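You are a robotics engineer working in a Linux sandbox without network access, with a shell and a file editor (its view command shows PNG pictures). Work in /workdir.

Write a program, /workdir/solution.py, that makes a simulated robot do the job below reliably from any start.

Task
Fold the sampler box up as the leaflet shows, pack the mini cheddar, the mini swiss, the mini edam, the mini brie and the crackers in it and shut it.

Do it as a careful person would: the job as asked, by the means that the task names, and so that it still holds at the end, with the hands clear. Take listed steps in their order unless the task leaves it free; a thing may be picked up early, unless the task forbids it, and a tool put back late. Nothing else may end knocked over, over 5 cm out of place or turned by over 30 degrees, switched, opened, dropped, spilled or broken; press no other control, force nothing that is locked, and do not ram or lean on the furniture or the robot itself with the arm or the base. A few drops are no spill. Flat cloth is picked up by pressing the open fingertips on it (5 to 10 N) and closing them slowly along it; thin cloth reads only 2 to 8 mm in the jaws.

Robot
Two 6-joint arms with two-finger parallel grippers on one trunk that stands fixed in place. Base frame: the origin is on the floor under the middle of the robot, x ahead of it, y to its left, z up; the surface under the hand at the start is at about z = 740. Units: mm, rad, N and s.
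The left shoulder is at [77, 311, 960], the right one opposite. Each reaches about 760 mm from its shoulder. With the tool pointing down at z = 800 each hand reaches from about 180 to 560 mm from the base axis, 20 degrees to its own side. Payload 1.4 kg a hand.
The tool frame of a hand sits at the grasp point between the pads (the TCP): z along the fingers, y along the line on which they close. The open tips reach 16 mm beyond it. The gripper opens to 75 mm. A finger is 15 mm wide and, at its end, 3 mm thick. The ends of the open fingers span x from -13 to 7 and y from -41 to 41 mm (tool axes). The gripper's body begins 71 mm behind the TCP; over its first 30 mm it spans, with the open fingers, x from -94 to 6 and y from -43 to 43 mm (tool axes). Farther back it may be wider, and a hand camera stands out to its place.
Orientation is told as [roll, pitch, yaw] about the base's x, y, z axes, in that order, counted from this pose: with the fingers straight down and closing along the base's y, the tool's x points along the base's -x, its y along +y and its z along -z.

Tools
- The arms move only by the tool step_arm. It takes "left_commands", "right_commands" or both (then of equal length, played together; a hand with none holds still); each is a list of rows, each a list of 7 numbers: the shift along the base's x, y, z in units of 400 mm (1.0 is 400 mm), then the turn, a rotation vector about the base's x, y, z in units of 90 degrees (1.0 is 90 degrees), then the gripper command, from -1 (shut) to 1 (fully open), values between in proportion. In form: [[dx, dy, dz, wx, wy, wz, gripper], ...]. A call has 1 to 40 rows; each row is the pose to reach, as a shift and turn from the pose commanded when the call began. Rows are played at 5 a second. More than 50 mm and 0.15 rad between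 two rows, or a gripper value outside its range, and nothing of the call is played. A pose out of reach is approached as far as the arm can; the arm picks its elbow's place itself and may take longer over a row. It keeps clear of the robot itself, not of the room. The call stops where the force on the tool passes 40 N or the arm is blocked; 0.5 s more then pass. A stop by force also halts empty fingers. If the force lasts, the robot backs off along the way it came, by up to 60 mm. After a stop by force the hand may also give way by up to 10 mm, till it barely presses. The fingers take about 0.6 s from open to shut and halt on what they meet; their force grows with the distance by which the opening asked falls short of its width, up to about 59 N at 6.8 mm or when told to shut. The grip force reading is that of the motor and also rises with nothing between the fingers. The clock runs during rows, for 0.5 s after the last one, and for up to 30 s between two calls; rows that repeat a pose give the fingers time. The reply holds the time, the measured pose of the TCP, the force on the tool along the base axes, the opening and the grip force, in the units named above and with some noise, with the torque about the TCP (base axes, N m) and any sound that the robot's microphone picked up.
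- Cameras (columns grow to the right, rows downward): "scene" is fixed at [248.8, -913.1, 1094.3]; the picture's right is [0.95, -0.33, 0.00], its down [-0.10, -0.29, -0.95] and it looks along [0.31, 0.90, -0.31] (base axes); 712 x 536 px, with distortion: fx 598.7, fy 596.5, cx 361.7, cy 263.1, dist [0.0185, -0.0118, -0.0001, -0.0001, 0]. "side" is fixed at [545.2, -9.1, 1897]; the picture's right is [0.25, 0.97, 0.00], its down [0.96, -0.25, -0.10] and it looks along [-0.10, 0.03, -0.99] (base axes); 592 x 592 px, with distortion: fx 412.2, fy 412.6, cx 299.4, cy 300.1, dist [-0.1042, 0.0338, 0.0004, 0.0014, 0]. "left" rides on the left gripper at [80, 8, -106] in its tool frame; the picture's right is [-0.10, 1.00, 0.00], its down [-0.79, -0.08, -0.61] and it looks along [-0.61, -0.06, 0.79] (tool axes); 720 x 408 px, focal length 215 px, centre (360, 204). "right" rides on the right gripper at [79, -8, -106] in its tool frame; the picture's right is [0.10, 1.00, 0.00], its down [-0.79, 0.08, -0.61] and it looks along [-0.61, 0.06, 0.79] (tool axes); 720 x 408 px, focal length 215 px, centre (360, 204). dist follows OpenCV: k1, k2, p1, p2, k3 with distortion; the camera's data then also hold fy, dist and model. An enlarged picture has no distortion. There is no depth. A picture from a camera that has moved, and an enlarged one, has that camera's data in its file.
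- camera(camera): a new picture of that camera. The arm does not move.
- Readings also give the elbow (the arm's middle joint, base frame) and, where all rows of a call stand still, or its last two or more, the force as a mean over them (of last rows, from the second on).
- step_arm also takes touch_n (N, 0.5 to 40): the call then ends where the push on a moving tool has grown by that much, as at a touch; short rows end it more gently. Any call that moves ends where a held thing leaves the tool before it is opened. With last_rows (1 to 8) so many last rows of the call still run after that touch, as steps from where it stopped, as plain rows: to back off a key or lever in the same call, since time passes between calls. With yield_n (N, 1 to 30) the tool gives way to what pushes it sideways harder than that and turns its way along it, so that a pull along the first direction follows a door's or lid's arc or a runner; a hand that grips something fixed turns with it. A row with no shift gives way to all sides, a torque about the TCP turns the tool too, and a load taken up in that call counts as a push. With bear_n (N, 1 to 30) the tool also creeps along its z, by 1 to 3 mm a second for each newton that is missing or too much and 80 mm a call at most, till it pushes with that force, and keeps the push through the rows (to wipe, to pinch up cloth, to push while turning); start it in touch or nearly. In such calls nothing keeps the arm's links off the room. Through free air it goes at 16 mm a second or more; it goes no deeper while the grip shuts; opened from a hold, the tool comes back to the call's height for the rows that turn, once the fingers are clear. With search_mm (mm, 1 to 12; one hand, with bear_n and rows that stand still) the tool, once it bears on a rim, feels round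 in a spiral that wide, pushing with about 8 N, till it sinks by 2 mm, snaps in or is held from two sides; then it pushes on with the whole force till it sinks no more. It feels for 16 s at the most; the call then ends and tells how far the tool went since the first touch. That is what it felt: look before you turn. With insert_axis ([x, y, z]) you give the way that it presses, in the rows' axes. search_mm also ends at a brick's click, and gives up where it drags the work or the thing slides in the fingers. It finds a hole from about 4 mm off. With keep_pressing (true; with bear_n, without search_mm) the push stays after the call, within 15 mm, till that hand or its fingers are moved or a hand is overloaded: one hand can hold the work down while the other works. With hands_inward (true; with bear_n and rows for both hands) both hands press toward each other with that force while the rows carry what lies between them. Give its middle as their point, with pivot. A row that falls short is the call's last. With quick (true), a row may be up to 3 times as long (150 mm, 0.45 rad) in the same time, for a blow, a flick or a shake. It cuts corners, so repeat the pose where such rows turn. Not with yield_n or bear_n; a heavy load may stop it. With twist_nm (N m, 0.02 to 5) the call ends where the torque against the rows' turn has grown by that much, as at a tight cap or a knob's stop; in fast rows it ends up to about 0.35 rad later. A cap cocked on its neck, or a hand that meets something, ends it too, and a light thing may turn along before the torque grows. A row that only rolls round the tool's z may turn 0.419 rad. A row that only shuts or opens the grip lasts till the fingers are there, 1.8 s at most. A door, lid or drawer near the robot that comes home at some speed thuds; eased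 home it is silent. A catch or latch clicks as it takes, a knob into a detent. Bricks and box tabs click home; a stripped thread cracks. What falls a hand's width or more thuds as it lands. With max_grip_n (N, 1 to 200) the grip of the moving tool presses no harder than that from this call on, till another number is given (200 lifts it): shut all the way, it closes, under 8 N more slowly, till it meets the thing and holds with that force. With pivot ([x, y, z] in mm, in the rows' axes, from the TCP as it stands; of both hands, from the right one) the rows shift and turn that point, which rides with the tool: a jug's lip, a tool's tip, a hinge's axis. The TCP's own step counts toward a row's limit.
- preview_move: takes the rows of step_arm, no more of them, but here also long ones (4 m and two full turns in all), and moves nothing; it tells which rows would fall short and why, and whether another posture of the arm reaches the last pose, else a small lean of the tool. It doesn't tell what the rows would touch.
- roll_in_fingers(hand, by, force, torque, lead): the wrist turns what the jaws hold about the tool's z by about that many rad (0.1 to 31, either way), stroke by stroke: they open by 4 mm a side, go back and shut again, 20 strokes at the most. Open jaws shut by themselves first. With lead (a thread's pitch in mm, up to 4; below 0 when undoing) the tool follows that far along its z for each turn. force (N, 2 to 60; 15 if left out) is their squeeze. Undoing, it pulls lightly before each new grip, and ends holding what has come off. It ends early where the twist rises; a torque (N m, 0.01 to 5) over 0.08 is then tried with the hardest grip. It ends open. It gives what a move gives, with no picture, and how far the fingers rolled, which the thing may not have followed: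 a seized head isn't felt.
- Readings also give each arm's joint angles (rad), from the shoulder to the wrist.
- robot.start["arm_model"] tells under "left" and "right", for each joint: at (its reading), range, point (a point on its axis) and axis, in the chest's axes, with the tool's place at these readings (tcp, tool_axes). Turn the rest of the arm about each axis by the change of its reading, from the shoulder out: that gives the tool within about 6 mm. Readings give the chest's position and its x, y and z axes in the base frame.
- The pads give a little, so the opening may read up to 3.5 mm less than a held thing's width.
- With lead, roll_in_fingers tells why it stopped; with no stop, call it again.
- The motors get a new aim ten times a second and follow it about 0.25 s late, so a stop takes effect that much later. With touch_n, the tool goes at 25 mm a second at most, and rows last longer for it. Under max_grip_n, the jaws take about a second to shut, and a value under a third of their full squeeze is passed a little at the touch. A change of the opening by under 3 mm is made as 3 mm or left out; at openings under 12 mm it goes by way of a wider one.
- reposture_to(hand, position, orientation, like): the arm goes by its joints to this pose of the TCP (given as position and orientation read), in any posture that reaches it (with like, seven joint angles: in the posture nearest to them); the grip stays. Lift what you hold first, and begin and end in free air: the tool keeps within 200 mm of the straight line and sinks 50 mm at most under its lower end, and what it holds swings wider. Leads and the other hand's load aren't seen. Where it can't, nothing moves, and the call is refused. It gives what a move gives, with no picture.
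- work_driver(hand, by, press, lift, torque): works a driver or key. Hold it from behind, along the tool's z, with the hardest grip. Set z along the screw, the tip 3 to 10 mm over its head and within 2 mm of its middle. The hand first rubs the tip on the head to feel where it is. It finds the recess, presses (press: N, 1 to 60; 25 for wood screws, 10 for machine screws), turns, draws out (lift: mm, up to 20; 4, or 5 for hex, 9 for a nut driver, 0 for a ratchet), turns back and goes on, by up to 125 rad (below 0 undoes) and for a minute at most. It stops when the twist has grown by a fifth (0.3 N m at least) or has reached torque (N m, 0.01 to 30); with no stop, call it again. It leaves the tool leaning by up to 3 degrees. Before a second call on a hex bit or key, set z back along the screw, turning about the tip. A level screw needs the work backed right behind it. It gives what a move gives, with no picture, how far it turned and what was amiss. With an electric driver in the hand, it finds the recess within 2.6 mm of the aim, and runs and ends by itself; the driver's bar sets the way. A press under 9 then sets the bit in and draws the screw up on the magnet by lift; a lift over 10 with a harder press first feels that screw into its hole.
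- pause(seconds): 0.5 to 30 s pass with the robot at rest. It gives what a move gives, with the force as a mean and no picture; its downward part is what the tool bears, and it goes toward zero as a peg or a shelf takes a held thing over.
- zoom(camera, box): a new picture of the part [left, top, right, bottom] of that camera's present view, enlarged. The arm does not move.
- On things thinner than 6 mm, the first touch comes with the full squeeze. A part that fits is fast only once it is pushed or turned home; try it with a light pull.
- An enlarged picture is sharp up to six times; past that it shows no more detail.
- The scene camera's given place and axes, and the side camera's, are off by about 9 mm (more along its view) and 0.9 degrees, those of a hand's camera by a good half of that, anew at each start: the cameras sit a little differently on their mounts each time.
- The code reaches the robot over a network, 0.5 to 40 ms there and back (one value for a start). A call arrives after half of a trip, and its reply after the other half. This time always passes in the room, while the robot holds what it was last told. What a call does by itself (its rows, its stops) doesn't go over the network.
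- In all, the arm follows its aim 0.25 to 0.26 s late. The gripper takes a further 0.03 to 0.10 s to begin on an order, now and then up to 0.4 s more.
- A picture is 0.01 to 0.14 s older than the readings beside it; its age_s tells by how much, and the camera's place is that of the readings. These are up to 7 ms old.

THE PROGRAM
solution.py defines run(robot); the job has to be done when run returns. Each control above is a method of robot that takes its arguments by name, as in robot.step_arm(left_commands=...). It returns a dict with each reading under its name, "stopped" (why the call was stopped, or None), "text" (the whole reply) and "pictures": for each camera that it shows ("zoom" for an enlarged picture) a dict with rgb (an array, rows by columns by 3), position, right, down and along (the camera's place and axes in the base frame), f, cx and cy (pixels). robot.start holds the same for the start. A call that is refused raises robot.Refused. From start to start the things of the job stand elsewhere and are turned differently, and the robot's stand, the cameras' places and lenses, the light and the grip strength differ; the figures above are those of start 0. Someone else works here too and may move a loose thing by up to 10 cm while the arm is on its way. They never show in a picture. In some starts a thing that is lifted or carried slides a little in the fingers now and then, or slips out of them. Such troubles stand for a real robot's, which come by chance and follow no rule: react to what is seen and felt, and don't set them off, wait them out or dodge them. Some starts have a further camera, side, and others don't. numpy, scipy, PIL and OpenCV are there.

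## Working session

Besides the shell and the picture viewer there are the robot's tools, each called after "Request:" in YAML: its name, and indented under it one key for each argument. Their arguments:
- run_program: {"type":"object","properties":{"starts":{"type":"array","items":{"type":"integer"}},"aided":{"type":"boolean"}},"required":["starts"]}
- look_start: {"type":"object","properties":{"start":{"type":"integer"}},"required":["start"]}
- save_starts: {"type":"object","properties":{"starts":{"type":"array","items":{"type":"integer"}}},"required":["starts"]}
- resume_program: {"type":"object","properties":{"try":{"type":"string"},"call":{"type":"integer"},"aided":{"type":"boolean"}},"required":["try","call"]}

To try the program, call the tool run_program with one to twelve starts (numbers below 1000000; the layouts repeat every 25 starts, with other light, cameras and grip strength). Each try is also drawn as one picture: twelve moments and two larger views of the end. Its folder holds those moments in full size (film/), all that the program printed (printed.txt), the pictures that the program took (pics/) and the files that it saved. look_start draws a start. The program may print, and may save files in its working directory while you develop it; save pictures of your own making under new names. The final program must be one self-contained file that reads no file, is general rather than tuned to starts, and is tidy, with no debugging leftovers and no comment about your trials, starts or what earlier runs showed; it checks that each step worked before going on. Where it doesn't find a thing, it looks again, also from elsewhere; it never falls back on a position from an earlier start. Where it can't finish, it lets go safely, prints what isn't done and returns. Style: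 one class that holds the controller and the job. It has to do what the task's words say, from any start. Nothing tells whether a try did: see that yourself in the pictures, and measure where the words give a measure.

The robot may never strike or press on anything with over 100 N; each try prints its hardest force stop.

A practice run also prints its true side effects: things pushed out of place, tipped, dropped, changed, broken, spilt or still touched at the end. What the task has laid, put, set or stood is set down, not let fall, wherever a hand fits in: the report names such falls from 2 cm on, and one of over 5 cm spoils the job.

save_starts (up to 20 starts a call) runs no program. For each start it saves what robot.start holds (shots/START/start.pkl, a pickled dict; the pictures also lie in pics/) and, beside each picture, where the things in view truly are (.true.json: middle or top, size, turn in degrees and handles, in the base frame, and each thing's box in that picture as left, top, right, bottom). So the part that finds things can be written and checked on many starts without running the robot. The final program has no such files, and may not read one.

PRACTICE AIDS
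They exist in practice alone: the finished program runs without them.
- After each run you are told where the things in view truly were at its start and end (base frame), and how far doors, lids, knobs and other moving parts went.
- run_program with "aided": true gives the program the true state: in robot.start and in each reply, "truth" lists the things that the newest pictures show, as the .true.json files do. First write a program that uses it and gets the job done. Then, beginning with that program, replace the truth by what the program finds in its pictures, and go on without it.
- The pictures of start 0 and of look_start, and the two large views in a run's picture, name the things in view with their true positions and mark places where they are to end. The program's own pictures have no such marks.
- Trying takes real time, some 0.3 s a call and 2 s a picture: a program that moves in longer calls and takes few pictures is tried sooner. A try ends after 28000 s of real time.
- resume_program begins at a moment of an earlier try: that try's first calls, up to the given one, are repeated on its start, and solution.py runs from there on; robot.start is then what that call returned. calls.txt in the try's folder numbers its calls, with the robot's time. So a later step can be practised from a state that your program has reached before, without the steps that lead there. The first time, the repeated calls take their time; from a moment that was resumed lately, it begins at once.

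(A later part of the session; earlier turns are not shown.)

```bash
cd /workdir; cat src/rig.py src/planner.py
```

```text
from vision import *


class Rig:
    def __init__(self, robot):
        self.robot, self.reply = robot, robot.start
        chest, models = np.array(robot.start["chest position"]), robot.start["arm_model"]
        self.nominal, self.arms = ({h: arm_from(models[h], chest) for h in HANDS} for _ in range(2))
        self.command = {h: self.read_joints(h) for h in HANDS}
        self.opening = {h: self.gap(h) for h in HANDS}
        self.pushes, self.trim, self.leads = ({h: np.zeros(6) for h in HANDS} for _ in range(3))
        self.bands = dict.fromkeys(HANDS, BAND)
        self.cameras, self.mounts = robot.start["pictures"], {}
        for name, picture in self.cameras.items():
            R, t = camera_of(picture)
            p, tool = self.read_pose(name) if name in HANDS else (np.zeros(3), np.eye(3))
            self.mounts[name] = (tool.T @ R, tool.T @ (t - p))
        self.fixed = [name for name in self.cameras if name not in HANDS]
        self.place, self.angles = None, dict.fromkeys(CREASES, 0.0)
        self.table, self.furniture, self.items = None, [], {}
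        self.carrying, self.working, self.clicked = None, HANDS[0], False
        self.tries, self.whim, self.chance = {}, 0.0, np.random.default_rng(0)

    # ---- readings

    def read_pose(self, h):
        return np.array(self.reply[h + "_position"]), Rotation.from_euler("xyz", self.reply[h + "_orientation"]).as_matrix() @ DOWN

    def read_joints(self, h):
        """The read joint angles, refined by the read tool pose."""
        (p, R), q = self.read_pose(h), np.array(self.reply[h + "_joint angles"])[JOINTS]
        here, axes_here, points, axes = forward(self.nominal[h], q)
        J = np.vstack([np.cross(axes, here - points).T, 130 * axes.T])
        return q + np.linalg.solve(J.T @ J + 150 ** 2 * np.eye(6), J.T @ np.r_[p - here, 130 * turn_of(R @ axes_here.T)])

    def joints(self, h):
        """The true joint angles: the read ones with their offsets, flex and play."""
        q = self.read_joints(h)
        lag = self.command[h] - q
        load = GAIN * (lag - np.clip(lag, -1.5 * BAND, 1.5 * BAND))
        return q + self.arms[h].offset + FLEX_PER_NM * (gravity_torque(self.arms[h], q) - load) - PLAY * np.tanh(2 * lag / BAND)

    def pose(self, h):
        return forward(self.arms[h], self.joints(h))[:2]

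    def gap(self, h):
        return self.reply[h + "_finger_gap"]

    def miss(self, h, k):
        p, R = self.pose(h)
        return p + R @ k.offset - k.tip

    def camera_pose(self, name):
        (p, tool), (R, t) = self.pose(name) if name in HANDS else (np.zeros(3), np.eye(3)), self.mounts[name]
        return tool @ R, p + tool @ t

    def look(self, name, points=None, margin=12):
        """A picture and its camera's pose; with points, an enlarged one that frames them."""
        pose = self.camera_pose(name)
        if points is None:
            return self.call("camera", camera=name)["pictures"][name], pose
        size = np.array(self.cameras[name]["rgb"].shape[1::-1], float)
        uv = project(self.cameras[name], pose, np.asarray(points))
        low, high = np.clip(uv.min(0) - margin, 0, size), np.clip(uv.max(0) + margin, 0, size)
        half = size * np.clip(((high - low) / size).max(), 1 / 6, 1) / 2
        centre = np.clip((low + high) / 2, half, size - half)
        return self.call("zoom", camera=name, box=[int(v) for v in np.r_[centre - half, centre + half]])["pictures"]["zoom"], pose

    # ---- control

    def call(self, name, **arguments):
        try:
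            reply = getattr(self.robot, name)(**arguments)
        except self.robot.Refused as refusal:
            raise Setback(str(refusal)) from refusal
        if "left_position" in reply:
            self.reply = reply
        self.clicked |= bool(re.search("heard.*click", reply["text"]))
        return reply

    def commands_for(self, h, path, pushes=None):
        """Joint commands that lead the true joints along path against friction and give the pushes."""
        arm, here = self.arms[h], self.joints(h)
        weight = gravity_torque(arm, path)
        leads = []
        for q in path:
            moving = np.abs(q - here) > rad(0.08)
            self.leads[h] = np.where(moving, np.sign(q - here), 0.7 * self.leads[h])
            here = np.where(moving, q, here)
            leads.append(self.leads[h])
        commands = (path - arm.offset - FLEX_PER_NM * weight + self.trim[h]
                    + np.array(leads) * (self.bands[h] + BAND_PER_NM * np.abs(weight) + PLAY)
                    + (0 if pushes is None else push_offsets(arm, path, pushes)))
        commands[:-1] += HURRY * np.diff(path, axis=0)
        return np.clip(commands, arm.range[:, 0] + 0.01, arm.range[:, 1] - 0.01)

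    def learn(self, h, before, most=7.0, unloaded=False):
        """Take from the last move what the joints need beyond their friction, up to a force of most (N)."""
        arm, q = self.arms[h], self.read_joints(h)
        band = self.bands[h] + BAND_PER_NM * np.abs(gravity_torque(arm, q))
        stretch = 1 + GAIN * FLEX_PER_NM
        drive = self.command[h] - q - (push_offsets(arm, q, self.pushes[h]) + self.trim[h]) / stretch
        way = np.sign(self.leads[h]) * ((q - before) * self.leads[h] > rad(0.15))
        surplus = np.where(way != 0, drive - way * band, drive - np.clip(drive, -band, band))
        if unloaded:
            self.bands[h] = np.clip(self.bands[h] + 0.15 * way * surplus, 0.5 * BAND, 2 * BAND)
        p, _, points, axes = forward(arm, q)
        limit = most * norm(np.cross(axes, p - points)) / 1000 / GAIN + rad(0.5)
        self.trim[h] = np.clip(self.trim[h] + 0.75 * stretch * surplus, -limit, limit)

    def play(self, plans, hold=0, **options):
        """Play {hand: (joint commands, openings)} in step, with hold more rows at the end."""
        count = max(len(q) for q, _ in plans.values())
        todo = {h: np.c_[q, np.broadcast_to(gaps, len(q))][np.minimum(np.arange(count + hold), len(q) - 1)]
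                for h, (q, gaps) in plans.items()}
        for _ in range(30):
            todo, arguments = self.split_rows(todo), {}
            for h, rows in todo.items():
                (p0, R0), (p, R) = (forward(self.nominal[h], q)[:2] for q in (self.command[h], rows[:40, :6]))
                arguments[h + "_commands"] = np.c_[(p - p0) / 400, running_turns(R @ R0.T) / (np.pi / 2),
                                                   np.clip(rows[:40, 6] / 37.5 - 1, -1, 1)].tolist()
            if "short" in self.call("preview_move", **arguments)["text"]:
                raise Setback("the arm has no room for its move")
            stopped, played = self.call("step_arm", **arguments, **options)["stopped"], len(p)
            if stopped:
                played = min(int(re.search(r"row (\d+)|$", stopped).group(1) or played), played) - 1
            for h, rows in todo.items():
                self.command[h], self.opening[h] = rows[max(played - 1, 0), :6], rows[max(played - 1, 0), 6]
                todo[h] = rows[played:]
            if stopped:
                # A stop cancels the lead of both hands. Card that slips from the fingers is no reason to give up.
                wanted, self.command = self.command, {h: self.read_joints(h) for h in HANDS}
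                if self.carrying or "left the tool" not in stopped:
                    self.pushes, self.trim = ({h: np.zeros(6) for h in HANDS} for _ in range(2))
                    raise Setback(stopped)
                for h in set(HANDS) - set(todo):
                    self.play({h: (wanted[h][None], self.opening[h])}, 1)
            if not any(map(len, todo.values())):
                return
        raise Setback("the arm keeps stopping")

    def split_rows(self, todo):
        table = {h: np.vstack([np.r_[self.command[h], self.opening[h]], rows]) for h, rows in todo.items()}
        parts = 1
        for h, rows in table.items():
            p, R = forward(self.arms[h], rows[:, :6])[:2]
            turns = norm(turn_of(R[1:] @ R[:-1].transpose(0, 2, 1)))
            parts = np.maximum(parts, np.ceil(np.maximum(norm(np.diff(p, axis=0)) / 45, turns / 0.14)))
        times = np.concatenate([i + np.arange(1, n + 1) / n for i, n in enumerate(parts)])
        return {h: np.array([np.interp(times, np.arange(len(rows)), c) for c in rows.T]).T for h, rows in table.items()}

    def joint_line(self, h, start, goal):
        p, R = forward(self.arms[h], np.linspace(start, goal, 9))[:2]
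        span = max(norm(np.diff(p, axis=0)).max() / 32, norm(turn_of(R[1:] @ R[:-1].transpose(0, 2, 1))).max() / 0.125)
        return np.linspace(start, goal, int(8 * span) + 2)[1:]

    def path_for(self, h, keys):
        """Joint angles, pushes and openings that lead from the present pose through the keys."""
        (p, R), gap, push = self.pose(h), self.opening[h], self.pushes[h]
        rows = []
        for k in keys:
            start, spin = p + R @ k.offset, turn_of(k.R @ R.T)
            count = int(max(1, norm(k.tip - start) / k.step, norm(spin) / 0.1, norm((k.push - push)[:3]) / 7) + 0.7)
            for u in np.arange(1, count + 1) / count:
                axes = turn(spin * u) @ R
                rows.append((start + (k.tip - start) * u - axes @ k.offset, axes, gap + (k.opening - gap) * u, push + (k.push - push) * u))
            p, R, gap, push = k.tip - k.R @ k.offset, k.R, k.opening, k.push
        p, R, gaps, pushes = map(np.array, zip(*rows))
        return inverse(self.arms[h], p, R)[0], pushes, gaps

    def follow(self, strokes, hold=0, every=0, unloaded=False, most=7.0, patience=0, **options):
        """Lead hands through their keys; with every, correct the lead after each so many rows and wait for a late hand."""
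        paths = {h: self.path_for(h, keys) for h, keys in strokes.items()}
        count = max(len(path[0]) for path in paths.values())
        for rows in np.array_split(np.arange(count), -(-count // every) if every else 1):
            for _ in range(1 + patience):
                plans, aims, before = {}, {}, {h: self.read_joints(h) for h in paths}
                for h, path in paths.items():
                    q, pushes, gaps = (part[np.minimum(rows, len(part) - 1)] for part in path)
                    plans[h], self.pushes[h] = (self.commands_for(h, q, pushes), gaps), pushes[-1]
                    aims[h] = forward(self.arms[h], q[-1])[0]
                self.play(plans, hold * (rows[-1] == count - 1), **options)
                for h in paths if every else ():
                    self.learn(h, before[h], most, unloaded)
                misses = np.array([self.pose(h)[0] - aims[h] for h in paths])
                # A hand that is held up would strike the table when it comes free.
                if norm(misses).max() < 4.5 or misses[:, 2].max() > 12:
                    break
                rows = rows[-1:]
            if patience and (norm(misses).max() > 20 or misses[:, 2].max() > 12):
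                raise Setback("the hand is held off its way")

    def settle(self, h, k, tolerance=1.0, tries=4, unloaded=True, most=7.0):
        """Take out what friction has left of the way to a key."""
        for _ in range(tries):
            if norm(self.miss(h, k)) < tolerance:
                break
            self.follow({h: [k]}, 1, 8, unloaded, most)
from rig import *


class Planner(Rig):
    # ---- planning

    def frames(self, **angles):
        return panel_frames(self.place, {**self.angles, **angles})

    def spot(self, name, x, y, z=0.0, **angles):
        R, t = self.frames(**angles)[name]
        return t + apply(R, vec(x, y, z))

    def outward(self, name):
        """The way out from a panel's crease when it lies flat."""
        return frame_at(self.place)[0] @ PANELS[name].out

    def obstacles(self, but=None, margin=1.0):
        return self.furniture + [block for name, place in self.items.items() if name not in (but, self.carrying)
                                 for block in item_blocks(name, place, margin)]

    def options(self, h, family, choices, touched=(), pressed=(), blocks=None, keep=40, leeway=7):
        """The best strokes of a family, over all combinations of its choices ({name: {value: cost}}).

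        The fingertips may meet the touched panels, and the whole hand the pressed ones."""
        index = np.indices([len(values) for values in choices.values()]).reshape(len(choices), -1)
        if not index.size:
            return []
        picks = {name: np.reshape(list(values), (len(values), -1))[i].astype(float) for (name, values), i in zip(choices.items(), index)}
        costs = sum(np.array(list(values.values()))[i] for values, i in zip(choices.values(), index))
        costs = costs + self.whim * self.chance.uniform(0, 1, len(costs))
        keys, arm = family(**picks), self.arms[h]

        def gathered(name, *shape):
            return np.stack([np.broadcast_to(getattr(k, name), (len(costs), *shape)) for k in keys], 1)

        R, gap = gathered("R", 3, 3), gathered("gap", 1)
        p = gathered("tip", 3) - apply(R, gathered("offset", 3))
        q, room = inverse(arm, p, R)
        sent = q + push_offsets(arm, q, gathered("push", 6))
        smooth = np.abs(np.diff(q, axis=1)).max((1, 2)) < 1
        margin = np.where(smooth, np.minimum(room, joint_room(arm, sent) + 0.05).min(1) / 0.12, -1)
        live = np.flatnonzero(margin > 0)
        live = live[np.argsort(costs[live] - merit(margin[live]))][:6 * keep]
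        if not len(live):
            return []
        room = chest_room(arm_balls(arm, sent[live])).min(1) * 4 / 22
        blocks = self.obstacles() if blocks is None else blocks
        for i, k in enumerate(keys):
            centres, radii = hand_balls(p[live, i], R[live, i], gap[live, i])
            room = np.minimum(room, (centres[..., 2] - radii - TABLE)[:, ~IS_TIP].min(1))
            low, high = centres.min(0) - radii[:, None] - 10, centres.max(0) + radii[:, None] + 10
            panels = [(panel_block(name, frame), name in touched)
                      for name, frame in self.frames(**key_row(k, live).angles).items() if name not in pressed]
            for block, touch in panels + [(block, False) for block in blocks]:
                middle, size = np.atleast_2d(block[1]), np.abs(block[0]) @ block[2]
                near = ((low < (middle + size).max(0)) & (high > (middle - size).min(0))).all(1) & ~(IS_TIP & touch)
                if near.any():
                    room = np.minimum(room, block_room(block, centres[:, near], radii[near]).min(1) + leeway * touch)
        margin[live] = np.minimum(margin[live], room / 4)
        return [SimpleNamespace(hand=h, keys=[key_row(k, i) for k in keys], q=q[i], sent=sent[i], margin=margin[i], cost=costs[i],
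                                pick={name: values[i].squeeze()[()] for name, values in picks.items()})
                for i in live[np.argsort(costs[live] - merit(margin[live]))][:keep] if margin[i] > 0]

    def swept(self, keys):
        """Blocks that fill the room which the panels pass through during a stroke."""
        last, blocks = self.frames(), []
        for k in keys:
            for name, frame in self.frames(**k.angles).items():
                if np.abs(frame[0] - last[name][0]).max() > 0.15:
                    R, middle, half = panel_block(name, frame)
                    blocks.append((R, middle, half + 4))
                    last[name] = frame
        return blocks

    def best_pair(self, movers, holders, cost=None, during=slice(None)):
        """The stroke and the other hand's hold that go best together."""
        best = plan_of()
        if not movers or not holders:
            return best
        held = [arm_balls(self.arms[holders[0].hand], np.array([getattr(o, name)[-1] for o in holders])) for name in ("q", "sent")]
        for mover in movers:
            margin = np.minimum(mover.margin, [o.margin for o in holders])
            costs = mover.cost + np.array([o.cost + (cost(mover, o) if cost else 0) for o in holders])
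            live = np.flatnonzero(merit(margin) - costs > best.score)
            if len(live):
                for q, (centres, radii), spare in zip((mover.q[during], mover.sent[during]), held, (0, 25)):
                    some = q[np.linspace(0, len(q) - 1, 5).astype(int)]
                    room = apart(arm_balls(self.arms[mover.hand], some), (centres[live, None], radii)).min(1)
                    margin[live] = np.minimum(margin[live], (room - spare) / 22)
                i = live[(merit(margin) - costs)[live].argmax()]
                best = best_plan([best, plan_of([mover, holders[i]], margin[i], costs[i])])
        return best

    def transit_room(self, h, q, gap):
        """Free room of postures (..., 6) from the table, the box, other things, the chest and the other arm."""
        arm, other = self.arms[h], OTHER[h]
        links, (p, R) = arm_balls(arm, q), forward(arm, q)[:2]
        centres, radii = hand_balls(p, R, gap)
        centres, radii = np.concatenate([centres, links[0][..., 3:13, :]], -2), np.r_[radii, links[1][3:13] - 12]
        if self.carrying:
            centres, radii = np.concatenate([centres, (p + 5 * R[..., 2])[..., None, :]], -2), np.r_[radii, 38]
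        room = np.minimum((centres[..., 2] - radii).min(-1) - TABLE - 10, chest_room(links) + 8)
        for posture, spare in ((self.joints(other), 0), (self.command[other] + self.arms[other].offset, 25)):
            room = np.minimum(room, apart(links, arm_balls(self.arms[other], posture)) - spare)
        for block in self.obstacles() + [panel_block(name, frame) for name, frame in self.frames().items()]:
            low = (centres[..., 2] - radii).min(-1) < block[1][2] + np.abs(block[0][2]) @ block[2] + 25
            room[low] = np.minimum(room[low], block_room(block, centres[low], radii).min(-1))
        return room

    def way_to(self, h, goal, gap):
        """Joint angles that lead to a posture through free air, round about where the straight way is too tight."""
        start, limits = self.joints(h), self.arms[h].range
        u = np.linspace(0, 1, 12)[:, None]
        ends = self.transit_room(h, np.array([start, goal]), gap)
        need = np.minimum(25, np.minimum(ends[0] - 3 + np.linspace(0, 120, 24), ends[1] - 3 + np.linspace(120, 0, 24)))
        best = (-np.inf, None)
        for scatter in (0, 0.15, 0.3, 0.5, 0.8):
            count = 40 if scatter else 1
            drift = self.chance.normal(0, scatter, (count, 6)) + scatter * np.array([0, -0.8, 0.5, 0, 0, 0])
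            vias = np.clip(start + self.chance.uniform(0.2, 0.8, (count, 1)) * (goal - start) + drift, limits[:, 0] + 0.1, limits[:, 1] - 0.1)
            ways = np.concatenate([start + u * (vias[:, None] - start), vias[:, None] + u * (goal - vias[:, None])], 1)
            score = np.minimum((self.transit_room(h, ways, gap) - need).min(1), 0) - norm(drift)
            best = max(best, (score.max(), vias[score.argmax()]), key=lambda b: b[0])
            if best[0] > -2.5:
                break
        self.tightest = best[0]
        return np.vstack([self.joint_line(h, start, best[1]), self.joint_line(h, best[1], goal)])

    def travel(self, h, goal, gap=None, hold=0):
        gap = self.opening[h] if gap is None else gap
        path = self.way_to(h, goal, max(gap, self.opening[h]))
        self.pushes[h], self.trim[h] = np.zeros(6), np.zeros(6)
        self.play({h: (self.commands_for(h, path), gap)}, hold)
        if hold:
            self.learn(h, self.read_joints(h) - (goal - path[-min(len(path), 4)]), unloaded=True)

    def parked(self, h):
        """A posture beside the work, from which the hand's camera sees it and which hides it from no other."""
        side = np.sign(self.arms[h].points[0][1])
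        return inverse(self.arms[h], vec(280, 390 * side, TABLE + 280), hand_axes(ACROSS, 7 * side, 33, skew=-18 * side))[0]

    def stand_by(self, *hands):
        for h in hands or HANDS:
            if np.abs(self.joints(h) - self.parked(h)).max() > 0.08:
                self.travel(h, self.parked(h), hold=1)

    def withdraw(self, h, *shifts, gap=None):
        """Take the push off a hand and move it straight by the shifts."""
        p, R = self.pose(h)
        self.trim[h] = np.zeros(6)
        here = key(p + R[:, 2] * TIP, R, self.opening[h], step=14)
        opened = changed(here, opening=here.gap if gap is None else gap)
        self.follow({h: [here]}, 1)
        self.follow({h: [opened] * (1 if gap is None else 3) + [raised(opened, 0, shift) for shift in np.cumsum(shifts, 0)]})
```

```bash
cd /workdir; cat src/strokes.py
```

```text
from planner import *

# Panels that begin flat on the table: their length, and the stretch of their crease where the fingers fit.
FLAT_FOLDS = {"side": (53.3, (-80, 80)), "wing": (45.0, (220, 312)), "flap": (44.5, (-65, 65)), "inner": (51.3, (-22, 22))}
CREASE_MOMENT = 265.0
LIFT_TOP = 48.0
CREASED = 105.0
# Rolling the front wall: its angle, the inner wall's angle to it, the finger's reach along that, the push inward and down.
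# At the end the tabs scrape along the floor, so the fingers go down to them.
ROLLING = [(0, 0, 30, 0, 0), (48, 76, 30, 3, 2), (60, 82, 30, 3, 2), (72, 80, 30, 4, 1), (82, 75, 31, 5, 1), (90, 72, 33, 6, 1),
           (90, 85, 35, 4, 3), (90, 100, 37, 2, 5), (90, 112, 38, 2, 5), (90, 125, 40, 2, 6), (90, 137, 44, 3, 7), (90, 147, 49, 3, 7),
           (90, 155, 53, 3, 5), (90, 164, 51, 3, 0), (90, 172, 49, 3, -2)]
FLIPS, PITCHES = spread((1, -1)), (-15, 0, 15, 30)
GRIPS = {(flip, pitch): 0.015 * abs(pitch) for flip in FLIPS for pitch in (-30, -15, 0, 15, 28, 38, 47)}


class Strokes(Planner):
    # ---- strokes on the box

    def crease(self, name, along=0.0):
        """A point on a crease, the way out along the unfolded panel and the way that the panel folds."""
        panel = PANELS[name]
        R, t = self.frames()[panel.parent]
        return t + apply(R, panel.point + np.abs(panel.axis) * along), R @ panel.out, R[:, 2]

    def edge_key(self, name, edge, angles, R, gap, touch, force, depth, clear=0.0, step=6.0, slope=0.0):
        """The finger, reaching depth past a point on a panel's edge, pushes on its outer face."""
        axes, origin = self.frames(**angles)[name]
        normal, radial = axes[..., 2], axes @ PANELS[name].out
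        across, corner = np.cross(radial, normal), origin + apply(axes, edge - UP * CARD / 2)
        down = apply(turn(across * rad(-slope)), unit(R[..., 2] - across * dot(R[..., 2], across)))
        by_tip = dot(down, normal) > 0
        down, facing = np.where(by_tip, -radial, down), np.where(by_tip, normal, np.cross(down, across))
        slant = np.maximum(np.arccos(np.clip(dot(facing, normal), -1, 1)) - rad(25), 0)
        return key(corner + depth * down - clear * facing, R, gap, force * (normal - np.tan(slant) * radial), step, touch, angles)

    def pin_options(self, h, panel, spots, blocks, force=24.0):
        """The open fingers hold a panel down on the table."""
        def family(spot, heading, pitch):
            R, point = hand_axes(AHEAD, pitch=pitch, skew=heading), self.spot(panel, spot[:, :1], spot[:, 1:], 2.5)
            on = key(point, R, 65, touch=(low_corner(pitch), 0))
            return [raised(on, 65), raised(on, 6), raised(on, -1, step=4), key(point, R, 65, -force * UP, touch=(low_corner(pitch), 0))]

        spots = {spot: cost for spot, cost in spots.items() if self.spot(panel, *spot)[0] > self.table[0][0] + 40}
        choices = {"spot": spots, "heading": spread(range(0, 360, 24)), "pitch": spread(PITCHES, 0.008)}
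        return self.options(h, family, choices, ("base", "lid", "back", "front", "top"), blocks=self.obstacles() + blocks, keep=200)

    def pinned(self, strokes, panel, spots, cost=None):
        """The best stroke of either hand, with the other hand holding a panel down."""
        plans = []
        for h in HANDS:
            options = strokes(h)
            plans.append(self.best_pair(options, options and self.pin_options(OTHER[h], panel, spots, self.swept(options[0].keys)), cost))
        return best_plan(plans)

    def lift_options(self, h, name):
        """One fingertip holds the card down by a crease, the other nips the panel's edge and lifts it, twice."""
        length, stretch = FLAT_FOLDS[name.strip("+-")]
        (_, out, up), inside, wide = self.crease(name), 12.0, length + 22

        def reach(angle):
            outward, upward = inside + length * cos(angle) + 0.5 * sin(angle), length * sin(angle) - 0.5 * cos(angle) - 2.5
            return outward * out + upward * up, np.degrees(np.arctan2(upward, outward))

        def family(along, flip, pitch):
            inner = self.crease(name, along)[0] - inside * out + 2.5 * up

            def pose(angle, lift, force, outer_force, gap=None, since=0, **more):
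                span, slope = reach(angle)
                R = hand_axes(out, reach(since)[1] - reach(0)[1] - slope, pitch, flip)
                return key(inner + lift * up, R, gap or norm(span), -(force + outer_force) * up, touch=(low_corner(pitch), -flip),
                           angles={name: angle}, couple=np.cross(span, -outer_force * up), **more)

            def nip(since, angles):
                return ([pose(0, 0, 22, 5, wide), pose(0, 0, 22, 5, opening=0)]
                        + [pose(a, 0, 28, -ramp(a, since, since + 15) * CREASE_MOMENT / length, since=since, opening=0) for a in angles]
                        + [pose(angles[-1] / 2, 0, 15, 0, since=since, opening=0), pose(angles[-1] / 2, 0, 4, 0, wide, since)])

            return ([pose(0, 65, 0, 0, wide), pose(0, 6, 0, 0, wide, step=10), pose(0, -2, 0, 0, wide, step=3)]
                    + nip(0, (1.5, 3, 5, 7, 9, 12, 15, 18, 22)) + nip(6, np.r_[8, 10, 13, 17, np.linspace(22, LIFT_TOP, 5)])
                    + [pose(LIFT_TOP / 2, 65, 0, 0, wide, 6, step=18)])

        def cost(along):
            """The inner finger needs the table under it, and the outer one must not catch on the table's edge."""
            hinge, edge = self.crease(name, along)[0][0], self.table[0][0]
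            caught = hinge + (length + 18) * out[0] < edge < hinge + length * out[0] + 6
            return 0.001 * abs(along) + 2.5 * caught + 5 * (hinge - inside * out[0] < edge + 8)

        choices = {"along": {along: cost(along) for along in np.linspace(*stretch, 5)}, "flip": FLIPS, "pitch": spread(PITCHES, 0.03)}
        return self.options(h, family, choices, (name, PANELS[name].parent, "front"))

    def plan_lift(self, name):
        return self.plan_alone(lambda h: self.lift_options(h, name))

    def fold_options(self, h, name, top):
        """A pad under a lifted edge pushes the panel over to top degrees and eases it back."""
        length, stretch = FLAT_FOLDS[name.strip("+-")]
        panel, start, out = PANELS[name], self.angles[name], self.outward(name)

        def need(angle):
            """The force that the crease takes, and more where a side's ears meet the floor."""
            return 5.2 * ramp(angle, start, start + 12) + (name in SIDES) * (0.8 * (angle > 60) + 0.45 * max(angle - 131, 0))

        def family(along, flip, skew, lean, pitch):
            edge = panel.point + np.abs(panel.axis) * along + length * panel.out
            depth = np.clip((length * sin(start) - 2) / cos(lean), 4, 10)

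            def pose(angle, force, **more):
                R = hand_axes(out, lean + (np.clip(lean, 0, 12) - lean) * ramp(angle, 60, 130), pitch, flip, skew)
                return self.edge_key(name, edge, {name: angle}, R, 75 - 33 * ramp(angle, 45, 90), (low_corner(pitch), flip), force,
                                     depth + (10 - depth) * ramp(angle + lean, 75, 100), **more)

            near = raised(pose(start, 0, clear=9), 9 * sin(lean), out * (2 + depth * sin(np.maximum(lean, 0))), 10)
            away = pose(rest_angle(top) - 3, 0, clear=10, step=10)
            angles = np.maximum.accumulate([start + 6, start + 14, 40, 55, 70, *np.linspace(90, top, 6)])
            return ([raised(near, 65), near, pose(start, 0, step=4)] + [pose(angle, need(angle)) for angle in angles]
                    + [pose(0.85 * top, 3, step=10), pose(0.7 * top, 1.5, step=10), away, raised(away, 45)])

        choices = {"along": spread(np.linspace(*stretch, 5), 0.001), "flip": FLIPS, "skew": spread((-15, 0, 15), 0.06),
                   "lean": spread((-5, 5, 15, 28), 0.03, 28), "pitch": spread(PITCHES, 0.012)}
        return self.options(h, family, choices, (name,))

    def plan_fold(self, name, top):
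        panel = PANELS[name]
        middle, along = ACROSS * 251 * (panel.parent == "lid"), np.abs(panel.axis)
        spots = {tuple((middle + a * panel.out + b * along)[:2]): 0.002 * (10 - a) for a in (-55, -20, 10) for b in (-70, -35, 0, 35, 70)}
        return self.pinned(lambda h: self.fold_options(h, name, top), panel.parent, spots,
                           lambda stroke, pin: 0.5 * ((stroke.pick["along"] - along[:2] @ pin.pick["spot"]) / 90) ** 2)

    def ear_options(self, h, name, top):
        """One finger sweeps an ear inward; the other, outside the wall, pinches it on to top degrees."""
        side = PANELS[name].parent
        sx, sy, out = PANELS[side].out[0], PANELS[name].out[1], self.outward(side)
        rest, first = self.angles[side], self.angles[name]

        def family(lean, pitch, flip, skew):
            R = hand_axes(out, lean, pitch, flip, skew)
            corner = np.where(dot(R[..., 0], self.outward(name)) < 0, 5, np.minimum(0.4 * pitch - 18, -5))

            def pose(angle, wall, clear, force=0.0, step=6.0):
                angles = {name: angle, side: wall}
                point = self.spot(name, sx * (120 + 9 * ramp(angle, 10, 80)), sy * (148 - 16 * ramp(angle, 25, 95)), -CARD / 2 - clear, **angles)
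                return key(point, R, 20 + 38 * ramp(angle, 0, 90), force * self.frames(**angles)[name][0][:, 2], step, (corner, -flip), angles)

            def pinch(angle, gap, **more):
                angles = {name: angle, side: 90 - lean}
                point = self.spot(side, sx * 129, sy * (98.2 - 34 * abs(cos(angle))), -CARD / 2, **angles)
                return key(point, R, gap, touch=(corner, flip), angles=angles, **more)

            near, away = pose(first, rest, 24, step=9), raised(pinch(120, 75), 0, 20 * out)
            sweep = np.maximum((first / 2 + 5, 15, 30, 45, 60, 80, 100, 120), first)
            return ([raised(near, 50), near, pose(first, rest, 9)]
                    + [pose(angle, min(rest + 3, 88), np.interp(angle, [0, 90, 120], [9, 4, 0]), 1.2, 7) for angle in sweep]
                    + [pinch(125, 36), pinch(top, 2 * CARD + 34 * sin(top), opening=0), pinch(120, 40), away, raised(away, 50)])

        choices = {"lean": spread((-10, 0, 10, 20), 0.02, 15), "pitch": spread(PITCHES, 0.015), "flip": FLIPS, "skew": spread((-15, 0, 15), 0.04)}
        return self.options(h, family, choices, (name, side), leeway=9)

    def plan_ear(self, name, top):
        spots = {(x, PANELS[name].out[1] * y): 0.4 * ((y - 120) / 90) ** 2 for x in (-50, 0, 50) for y in (-20, 20, 60, 115)}
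        return self.pinned(lambda h: self.ear_options(h, name, top), "base", spots)

    def raise_options(self, h):
        """The back of the shut fingers, under the inner wall's lifted edge, pushes the front wall up."""
        out, start = self.outward("front"), self.angles
        depth = np.clip(self.spot("inner", 0, -212.6, -CARD / 2)[2] - TABLE - 5, 3, 10)

        def family(along, flip, lean, pitch):
            def pose(front, bend, force, clear=0, step=10):
                angles = {"front": max(front, start["front"]), "top": start["top"] + bend, "inner": start["inner"] + bend}
                return self.edge_key("inner", vec(along, -214, 0), angles, hand_axes(out, lean, pitch, flip), 0, (low_corner(pitch), -flip),
                                     force, depth + (21 - depth) * ramp(front, 5, 40), clear + 3, step, slope=-17)

            near, away = pose(0, 0, 0, clear=9), pose(32, 5, 0, clear=14)
            return ([raised(near, 65), near, pose(0, 0, 0, step=4)]
                    + [pose(front, min(front / 2, 7), 3 * ramp(front, 0, 10), step=8) for front in (5, 12, 25, 40, 60, 82)]
                    + [pose(55, 7, 0), away, raised(away, 45, 30 * out)])

        choices = {"along": spread((-50, -15, 15, 50), 0.004), "flip": FLIPS, "lean": spread((28, 35), 0.03, 35), "pitch": spread(PITCHES, 0.02)}
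        return self.options(h, family, choices, pressed=ROLLED)

    def crease_options(self, h):
        """The pads clamp the inner wall together with the narrow top, so that the top's own crease has to give."""
        out, start = self.outward("front"), self.angles
        first = 90 - sum(start[name] for name in ROLLED)

        def family(along, flip, pitch):
            def pose(front, lean, gap, back=0.0, force=0.0, **more):
                R, angles = hand_axes(out, lean, pitch, flip), {"front": front, "top": 90 - lean - front, "inner": 0}
                axes, origin = self.frames(front=front)["front"]
                return key(origin + apply(axes, vec(along, -154.7, 0)) + back * (cos(lean) * UP + sin(lean) * out), R, gap, -force * axes[:, 2],
                           touch=(low_corner(pitch) / 2, 0), angles=angles, couple=force * 50 * np.cross(out, UP), **more)

            front, rest = start["front"], 90 - 28 - rest_angle(CREASED)
            bends = [pose(front + u * (20 - front), first + u * (70 - CREASED - first), CARD, force=6 * (u > 0), opening=0) for u in np.linspace(0, 1, 6)]
            return ([pose(front, first, 44, 90), pose(front, first, 44, 25, step=12), pose(front, first, 24), *bends, pose(28, rest, CARD, opening=0),
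                     pose(28, rest, 40, 6), pose(28, rest, 40, 85, step=15)])

        choices = {"along": spread((-40, -15, 15, 40), 0.002), "flip": FLIPS, "pitch": spread((-15, 0, 15), 0.04)}
        return self.options(h, family, choices, pressed=ROLLED)

    def roll_options(self, h):
        """One fingertip leads the inner wall, and rolls it over the ears once the other has stood the front wall up; both pinch it home."""
        out, start = self.outward("front"), self.angles

        def family(along, flip, lean, pitch):
            def pose(front, over, reach, inward=0.0, down=0.0, clear=0.0, **more):
                front, over = max(front, start["front"]), max(over, start["top"] + start["inner"])
                angles = {"front": front, "top": min(0.7 * over, 80), "inner": over - min(0.7 * over, 80)}
                point = self.spot("inner", along, -161.3 - reach, -CARD / 2 - clear - 3 * max(cos(front + over - 60), 0), **angles)
                span = self.spot("front", along, -143, -CARD / 2 - clear, **angles) - point
                tilt = np.clip(np.degrees(np.arctan2(-span[..., 2:], dot(span, out))), 0, lean)
                gap = np.maximum(dot(span, out) / cos(tilt), -span[..., 2:] / np.maximum(sin(tilt), 0.01))
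                return key(point, hand_axes(out, tilt, pitch, flip), np.minimum(gap, 72), -inward * out - down * UP,
                           touch=(low_corner(pitch), -flip), angles=angles, **more)

            def astride(height, gap=3 * CARD, force=0.0, **more):
                return key(self.spot("base", along, -98.3, height), hand_axes(out, 0, pitch, flip), gap, -force * UP,
                           touch=(low_corner(pitch), 0), angles=dict.fromkeys(ROLLED, 90), **more)

            near = pose(0, 0, 30, clear=12, step=10)
            return ([raised(near, 50, 30 * out), near] + [pose(*row) for row in ROLLING]
                    + [astride(height, force=force, opening=0) for height, force in ((8, 0), (5, 12), (8, 0))]
                    + [astride(10, 36), astride(80, 36, step=15)])

        choices = {"along": spread((-50, -25, 0, 25, 50), 0.002), "flip": FLIPS, "lean": spread((35, 40, 45), 0.05, 45), "pitch": spread(PITCHES, 0.02)}
        return self.options(h, family, choices, ("base",), (*ROLLED, *EARS[:2]))

    def press_options(self, h):
        """The fingertips, set across the rolled wall's top, press its tabs home."""
        def family(along, flip, skew):
            point, R = self.spot("base", along, -95.0, 56), hand_axes(self.outward("side+"), flip=flip, skew=skew)
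            on = key(point, R, 20, step=4)
            return [raised(on, 55), raised(on, 8), *(key(point, R, 20, -force * UP) for force in (4, 11, 18, 25, 31)), on, raised(on, 55)]

        choices = {"along": spread((-40, 0, 40), 0.003), "flip": FLIPS, "skew": spread((-12, 0, 12), 0.03)}
        return self.options(h, family, choices, pressed=(*ROLLED, *EARS[:2]))

    def plan_alone(self, strokes):
        return best_alone(stroke for h in HANDS for stroke in strokes(h))

    def plan_front(self, strokes):
        spots = {(x, y): 0.004 * y for x in (-55, -25, 0, 25, 55) for y in (20, 40, 60)}
        return self.pinned(strokes, "base", spots, lambda stroke, pin: 0.5 * ((stroke.pick["along"] - pin.pick["spot"][0]) / 60) ** 2)

    def prop_options(self, h, wing):
        """A light grip on a wing bends the back wall up, with the lid; the wing turns between the pads."""
        out, hinge = self.outward(wing), frame_at(self.place)[0][:, 0]

        def family(flip, pitch, along):
            def pose(back, gap=3, **more):
                angles = {"back": back, "lid": min(back / 2, 8)}
                R = turn(hinge * rad(pitch * back / 60)) @ hand_axes(out, 90 - self.angles[wing], 0, flip)
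                return key(self.spot(wing, PANELS[wing].out[0] * 117, along, **angles) + R[..., 2] * 4, R, gap, angles=angles, step=14, **more)

            first = max(self.angles["back"], 0)
            near, rest = pose(first, 36), pose(12, 36)
            return ([raised(near, 80), raised(near, 35), near] + [pose(max(back, first), opening=0) for back in (0, 10, 25, 42, 60, 35, 12)]
                    + [rest, raised(rest, 50)])

        return self.options(h, family, {"flip": FLIPS, "pitch": spread((0, 15, 30), 0.005), "along": spread((240, 270, 300), 0.002, 300)}, pressed=WINGS)

    def plan_prop(self):
        spots = {(x, y): -0.002 * y for x in (-50, 0, 50) for y in (-55, -30, 0)}
        return self.pinned(lambda h: [stroke for wing in WINGS for stroke in self.prop_options(h, wing)], "base", spots)

    def swing_options(self, h, top, release):
        """A pad under the lid's end swings the back wall upright and the lid on to top degrees."""
        out, back, lid = self.outward("back"), self.angles["back"], self.angles["lid"]

        def family(along, flip, skew, lean, pitch):
            R = hand_axes(out, lean, pitch, flip, skew)

            def pose(back, lid, clear=0.0):
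                return self.edge_key("lid", vec(along, 349, 0), {"back": back, "lid": lid}, R, 75, (low_corner(pitch), flip), 0,
                                     15 + 10 * ramp(back, 15, 40), clear, 14)

            near, away = pose(back, lid, 15), pose(34, rest_angle(top) - 3, 25)
            return ([raised(near, 50, 40 * out), near] + [pose(back + u * (91 - back), lid + u * 12) for u in np.linspace(0, 1, 6)]
                    + [pose(91, angle) for angle in np.linspace(lid + 12, top, 7)[1:]]
                    + release * [pose(70, (top + rest_angle(top)) / 2), away, raised(away, 30, 20 * out)])

        choices = {"along": spread((-62, -30, 0, 30, 62), 0.002), "flip": FLIPS, "skew": spread((-20, 0, 20), 0.02),
                   "lean": spread((35, 45, 55), 0.01, 45), "pitch": spread((-20, 0, 20, 40), 0.01)}
        return self.options(h, family, choices, ("lid", "flap"))

    def plan_swing(self):
        spots = {(x, y): -0.002 * y for x in (-50, 0, 50) for y in (-70, -50)}
        return self.pinned(lambda h: self.swing_options(h, 13, True), "base", spots)

    def tuck_options(self, h):
        """One fingertip takes over the half-shut lid, the other folds the flap in; the first then presses the lid home."""
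        out, rest = self.outward("front"), self.angles["flap"]

        def family(along, flip, pitch, slant):
            def on_lid(lid, flap, behind, slant, clear=0.0, force=0.0, step=6.0):
                angles = {"back": 90, "lid": lid, "flap": flap}
                return key(self.spot("lid", along, 347.5 - behind, -CARD / 2 - clear, **angles), hand_axes(out, slant + lid - 90, pitch, flip),
                           75, -force * UP, step, (low_corner(pitch), -flip), angles)

            def on_flap(lid, flap, reach, force, clear):
                angles = {"back": 90, "lid": lid, "flap": flap}
                gap = np.minimum((reach * sin(flap) + CARD / 2 + clear) / sin(slant), 75)
                return key(self.spot("flap", along, 347.5 + reach, -CARD / 2, **angles), hand_axes(out, slant + lid - 90, pitch, flip), gap,
                           force * self.frames(**angles)["flap"][0][:, 2], 5, (low_corner(pitch), flip), angles)

            near, home = on_lid(58, rest, 20, 60, 12), on_lid(91, 90, 40, 18, force=7)
            return [raised(near, 45, 15 * out), near, on_lid(62, rest, 20, 56, step=4),
                    on_flap(63, rest, 36, 0, 0), on_flap(64, (rest + 110) / 2, 33, 3, 2), on_flap(66, 110, 30, 4.5, 4),
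                    on_flap(73, 110, 30, 4.5, 4), on_flap(79, 106, 28, 4, 2),
                    on_lid(80, 97, 40, 18), on_lid(86, 95, 40, 18, force=3), home, pushing(home, 0), raised(pushing(home, 0), 55)]

        choices = {"along": spread((-50, -25, 0, 25, 50), 0.003), "flip": FLIPS, "slant": spread((36, 45), 0.02, 36),
                   "pitch": spread((-30, *PITCHES), 0.01)}
        return self.options(h, family, choices, ("lid", "flap"), ROLLED)

    def brace_options(self, h, wall, along):
        """The shut fingers stand against the upright front or back wall."""
        out, angles = self.outward(wall), {"back": 90, "lid": 60}
        point = self.spot(wall, along, PANELS[wall].out[1] * 141, -CARD / 2 - 3, **angles)

        def family(tilt, spin, skew):
            R = hand_axes(out, tilt, skew=skew) @ turn(UP * rad(spin))
            near = key(point + 14 * out, R, 0, step=12, angles=angles)
            return [raised(near, 55, 35 * out), near] + [key(point, R, 0, -force * out, 4, angles=angles) for force in (0, 7)]

        choices = {"tilt": spread((28, 38, 48, 58), 0.01, 38), "spin": spread(range(0, 360, 45)), "skew": spread((-25, 0, 25), 0.01)}
        return self.options(h, family, choices, (wall, "lid"), (*SIDES, *EARS, "top", "inner"))

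    def plan_shut(self):
        rear = "right" if self.outward("back")[1] < 0 else "left"
        takeover = self.best_pair(self.tuck_options(OTHER[rear]), self.swing_options(rear, 58, False), during=slice(3))
        if not takeover.strokes:
            return takeover
        tuck, swing = takeover.strokes
        pairs = [self.best_pair([stroke], self.brace_options(OTHER[stroke.hand], wall, stroke.pick["along"]))
                 for stroke, wall in ((swing, "front"), (tuck, "back"))]
        return changed(min(takeover, *pairs, key=lambda pair: pair.score), strokes=[*pairs[0].strokes, *pairs[1].strokes])

    def shift_options(self, h, wall, places):
        """The fingers take an upright wall and slide the box through places."""
        panel, thickness = PANELS[wall], 9 if wall == "front" else CARD

        def family(along, flip, pitch):
            def astride(place, gap, **more):
                there = self.supposing(place=place)
                R, t = there.frames()[wall]
                point = t + apply(R, panel.point + np.abs(panel.axis) * along + 33 * panel.out + UP * (thickness - CARD) / 2)
                return key(point, hand_axes(there.outward(wall), 90 - self.angles[wall], pitch, flip), gap, **more)

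            first, last = astride(places[0], 40, step=12), astride(places[-1], 40)
            return ([raised(first, 60), raised(first, 30), first] + [astride(place, thickness, opening=0, step=10) for place in places]
                    + [last, raised(last, 60)])

        choices = {"along": spread((-40, 0, 40), 0.005, 0 if wall == "front" else 40), "flip": FLIPS, "pitch": spread(PITCHES, 0.01)}
        return self.options(h, family, choices, pressed=PANELS)

    def standing_walls(self):
        return ["front"] if self.latched() else [side for side in SIDES if self.angles[side] > 65]

    def latched(self):
        return abs(self.angles["front"] - 90) < 7 and self.angles["top"] + self.angles["inner"] > 168

    def plan_shift(self, places):
        return best_alone(stroke for h in HANDS for wall in self.standing_walls() for stroke in self.shift_options(h, wall, places))

    def supposing(self, **fields):
        """A copy of the present knowledge with something changed, to plan with."""
        other = copy(self)
        vars(other).update(fields)
        return other

    # ---- strokes on the goods

    def grasp_options(self, h, name, places, grips=GRIPS, packed=False, keep=40):
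        """The open hand comes down on an item at one of the places; in the box it has less room to spare."""
        item, (floor, height, spare, margin) = ITEMS[name], (CARD, 85, 8, -3) if packed else (0, 60, 24, 1)

        def family(place, grip):
            (axes, origin), flip, pitch = frame_at(place), grip[:, :1], grip[:, 1:]
            R, corner = hand_axes(axes[..., 1], 0, pitch, flip), low_corner(pitch)
            point = origin + axes[..., 0] * item.grip + UP * (floor + 5) + R[..., 0] * (corner + 2) + R[..., 2] * LEVEL * 7 / cos(pitch)
            down = key(point, R, item.width + spare, step=10, touch=(corner, 0))
            return [raised(down, height), raised(down, 28, step=14), down]

        return self.options(h, family, {"place": places, "grip": grips}, ("base",), blocks=self.obstacles(name, margin), keep=keep)

    def graspable(self, h, name, places, grips=GRIPS):
        return {tuple(o.pick["place"]) for o in self.grasp_options(h, name, places, grips, keep=1000) if o.margin > 1}

    def plan_move(self, name, places, packed=False):
        """The best grasp and set-down, by either hand, that bring an item to one of the places ({place: cost})."""
        plans = []
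        for h in HANDS:
            picks = {tuple(o.pick["grip"]): o for o in self.grasp_options(h, name, {tuple(self.items[name]): 0})}
            for put in self.grasp_options(h, name, places, {grip: o.cost - merit(min(o.margin, 1)) for grip, o in picks.items()}, packed):
                pick = picks[tuple(put.pick["grip"])]
                plans.append(plan_of([pick, put], min(pick.margin, put.margin), pick.cost + places[tuple(put.pick["place"])]))
        return best_plan(plans)

    def fetch_options(self, h, name, goals):
        """The fingertips on an item's top slide it to one of the goals ({place: cost})."""
        axes, origin = frame_at(self.items[name])
        top = origin + axes[:, 0] * ITEMS[name].grip + UP * ITEM_HEIGHT
        inward = unit((self.arms[h].points[0] - top) * LEVEL)

        def family(goal, tilt, spin):
            R, way = hand_axes(inward, tilt) @ turn(UP * rad(spin)), frame_at(goal)[1] - origin
            near, last = key(top + 10 * UP, R, 0, step=12), key(top + way, R, 0)
            slide = [key(top + way * u, R, 0, 2 * (u > 0) * unit(way) - 4 * UP, 9) for u in np.linspace(0, 1, 4)]
            return [raised(near, 45, 15 * inward), near, key(top, R, 0, step=4), *slide, last, raised(last, 50)]

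        choices = {"goal": goals, "tilt": spread((0, 12, 25, 35, 45, 55, 62, 69), 0.02, 12), "spin": spread(range(0, 360, 45))}
        return self.options(h, family, choices, blocks=self.obstacles(name))
```

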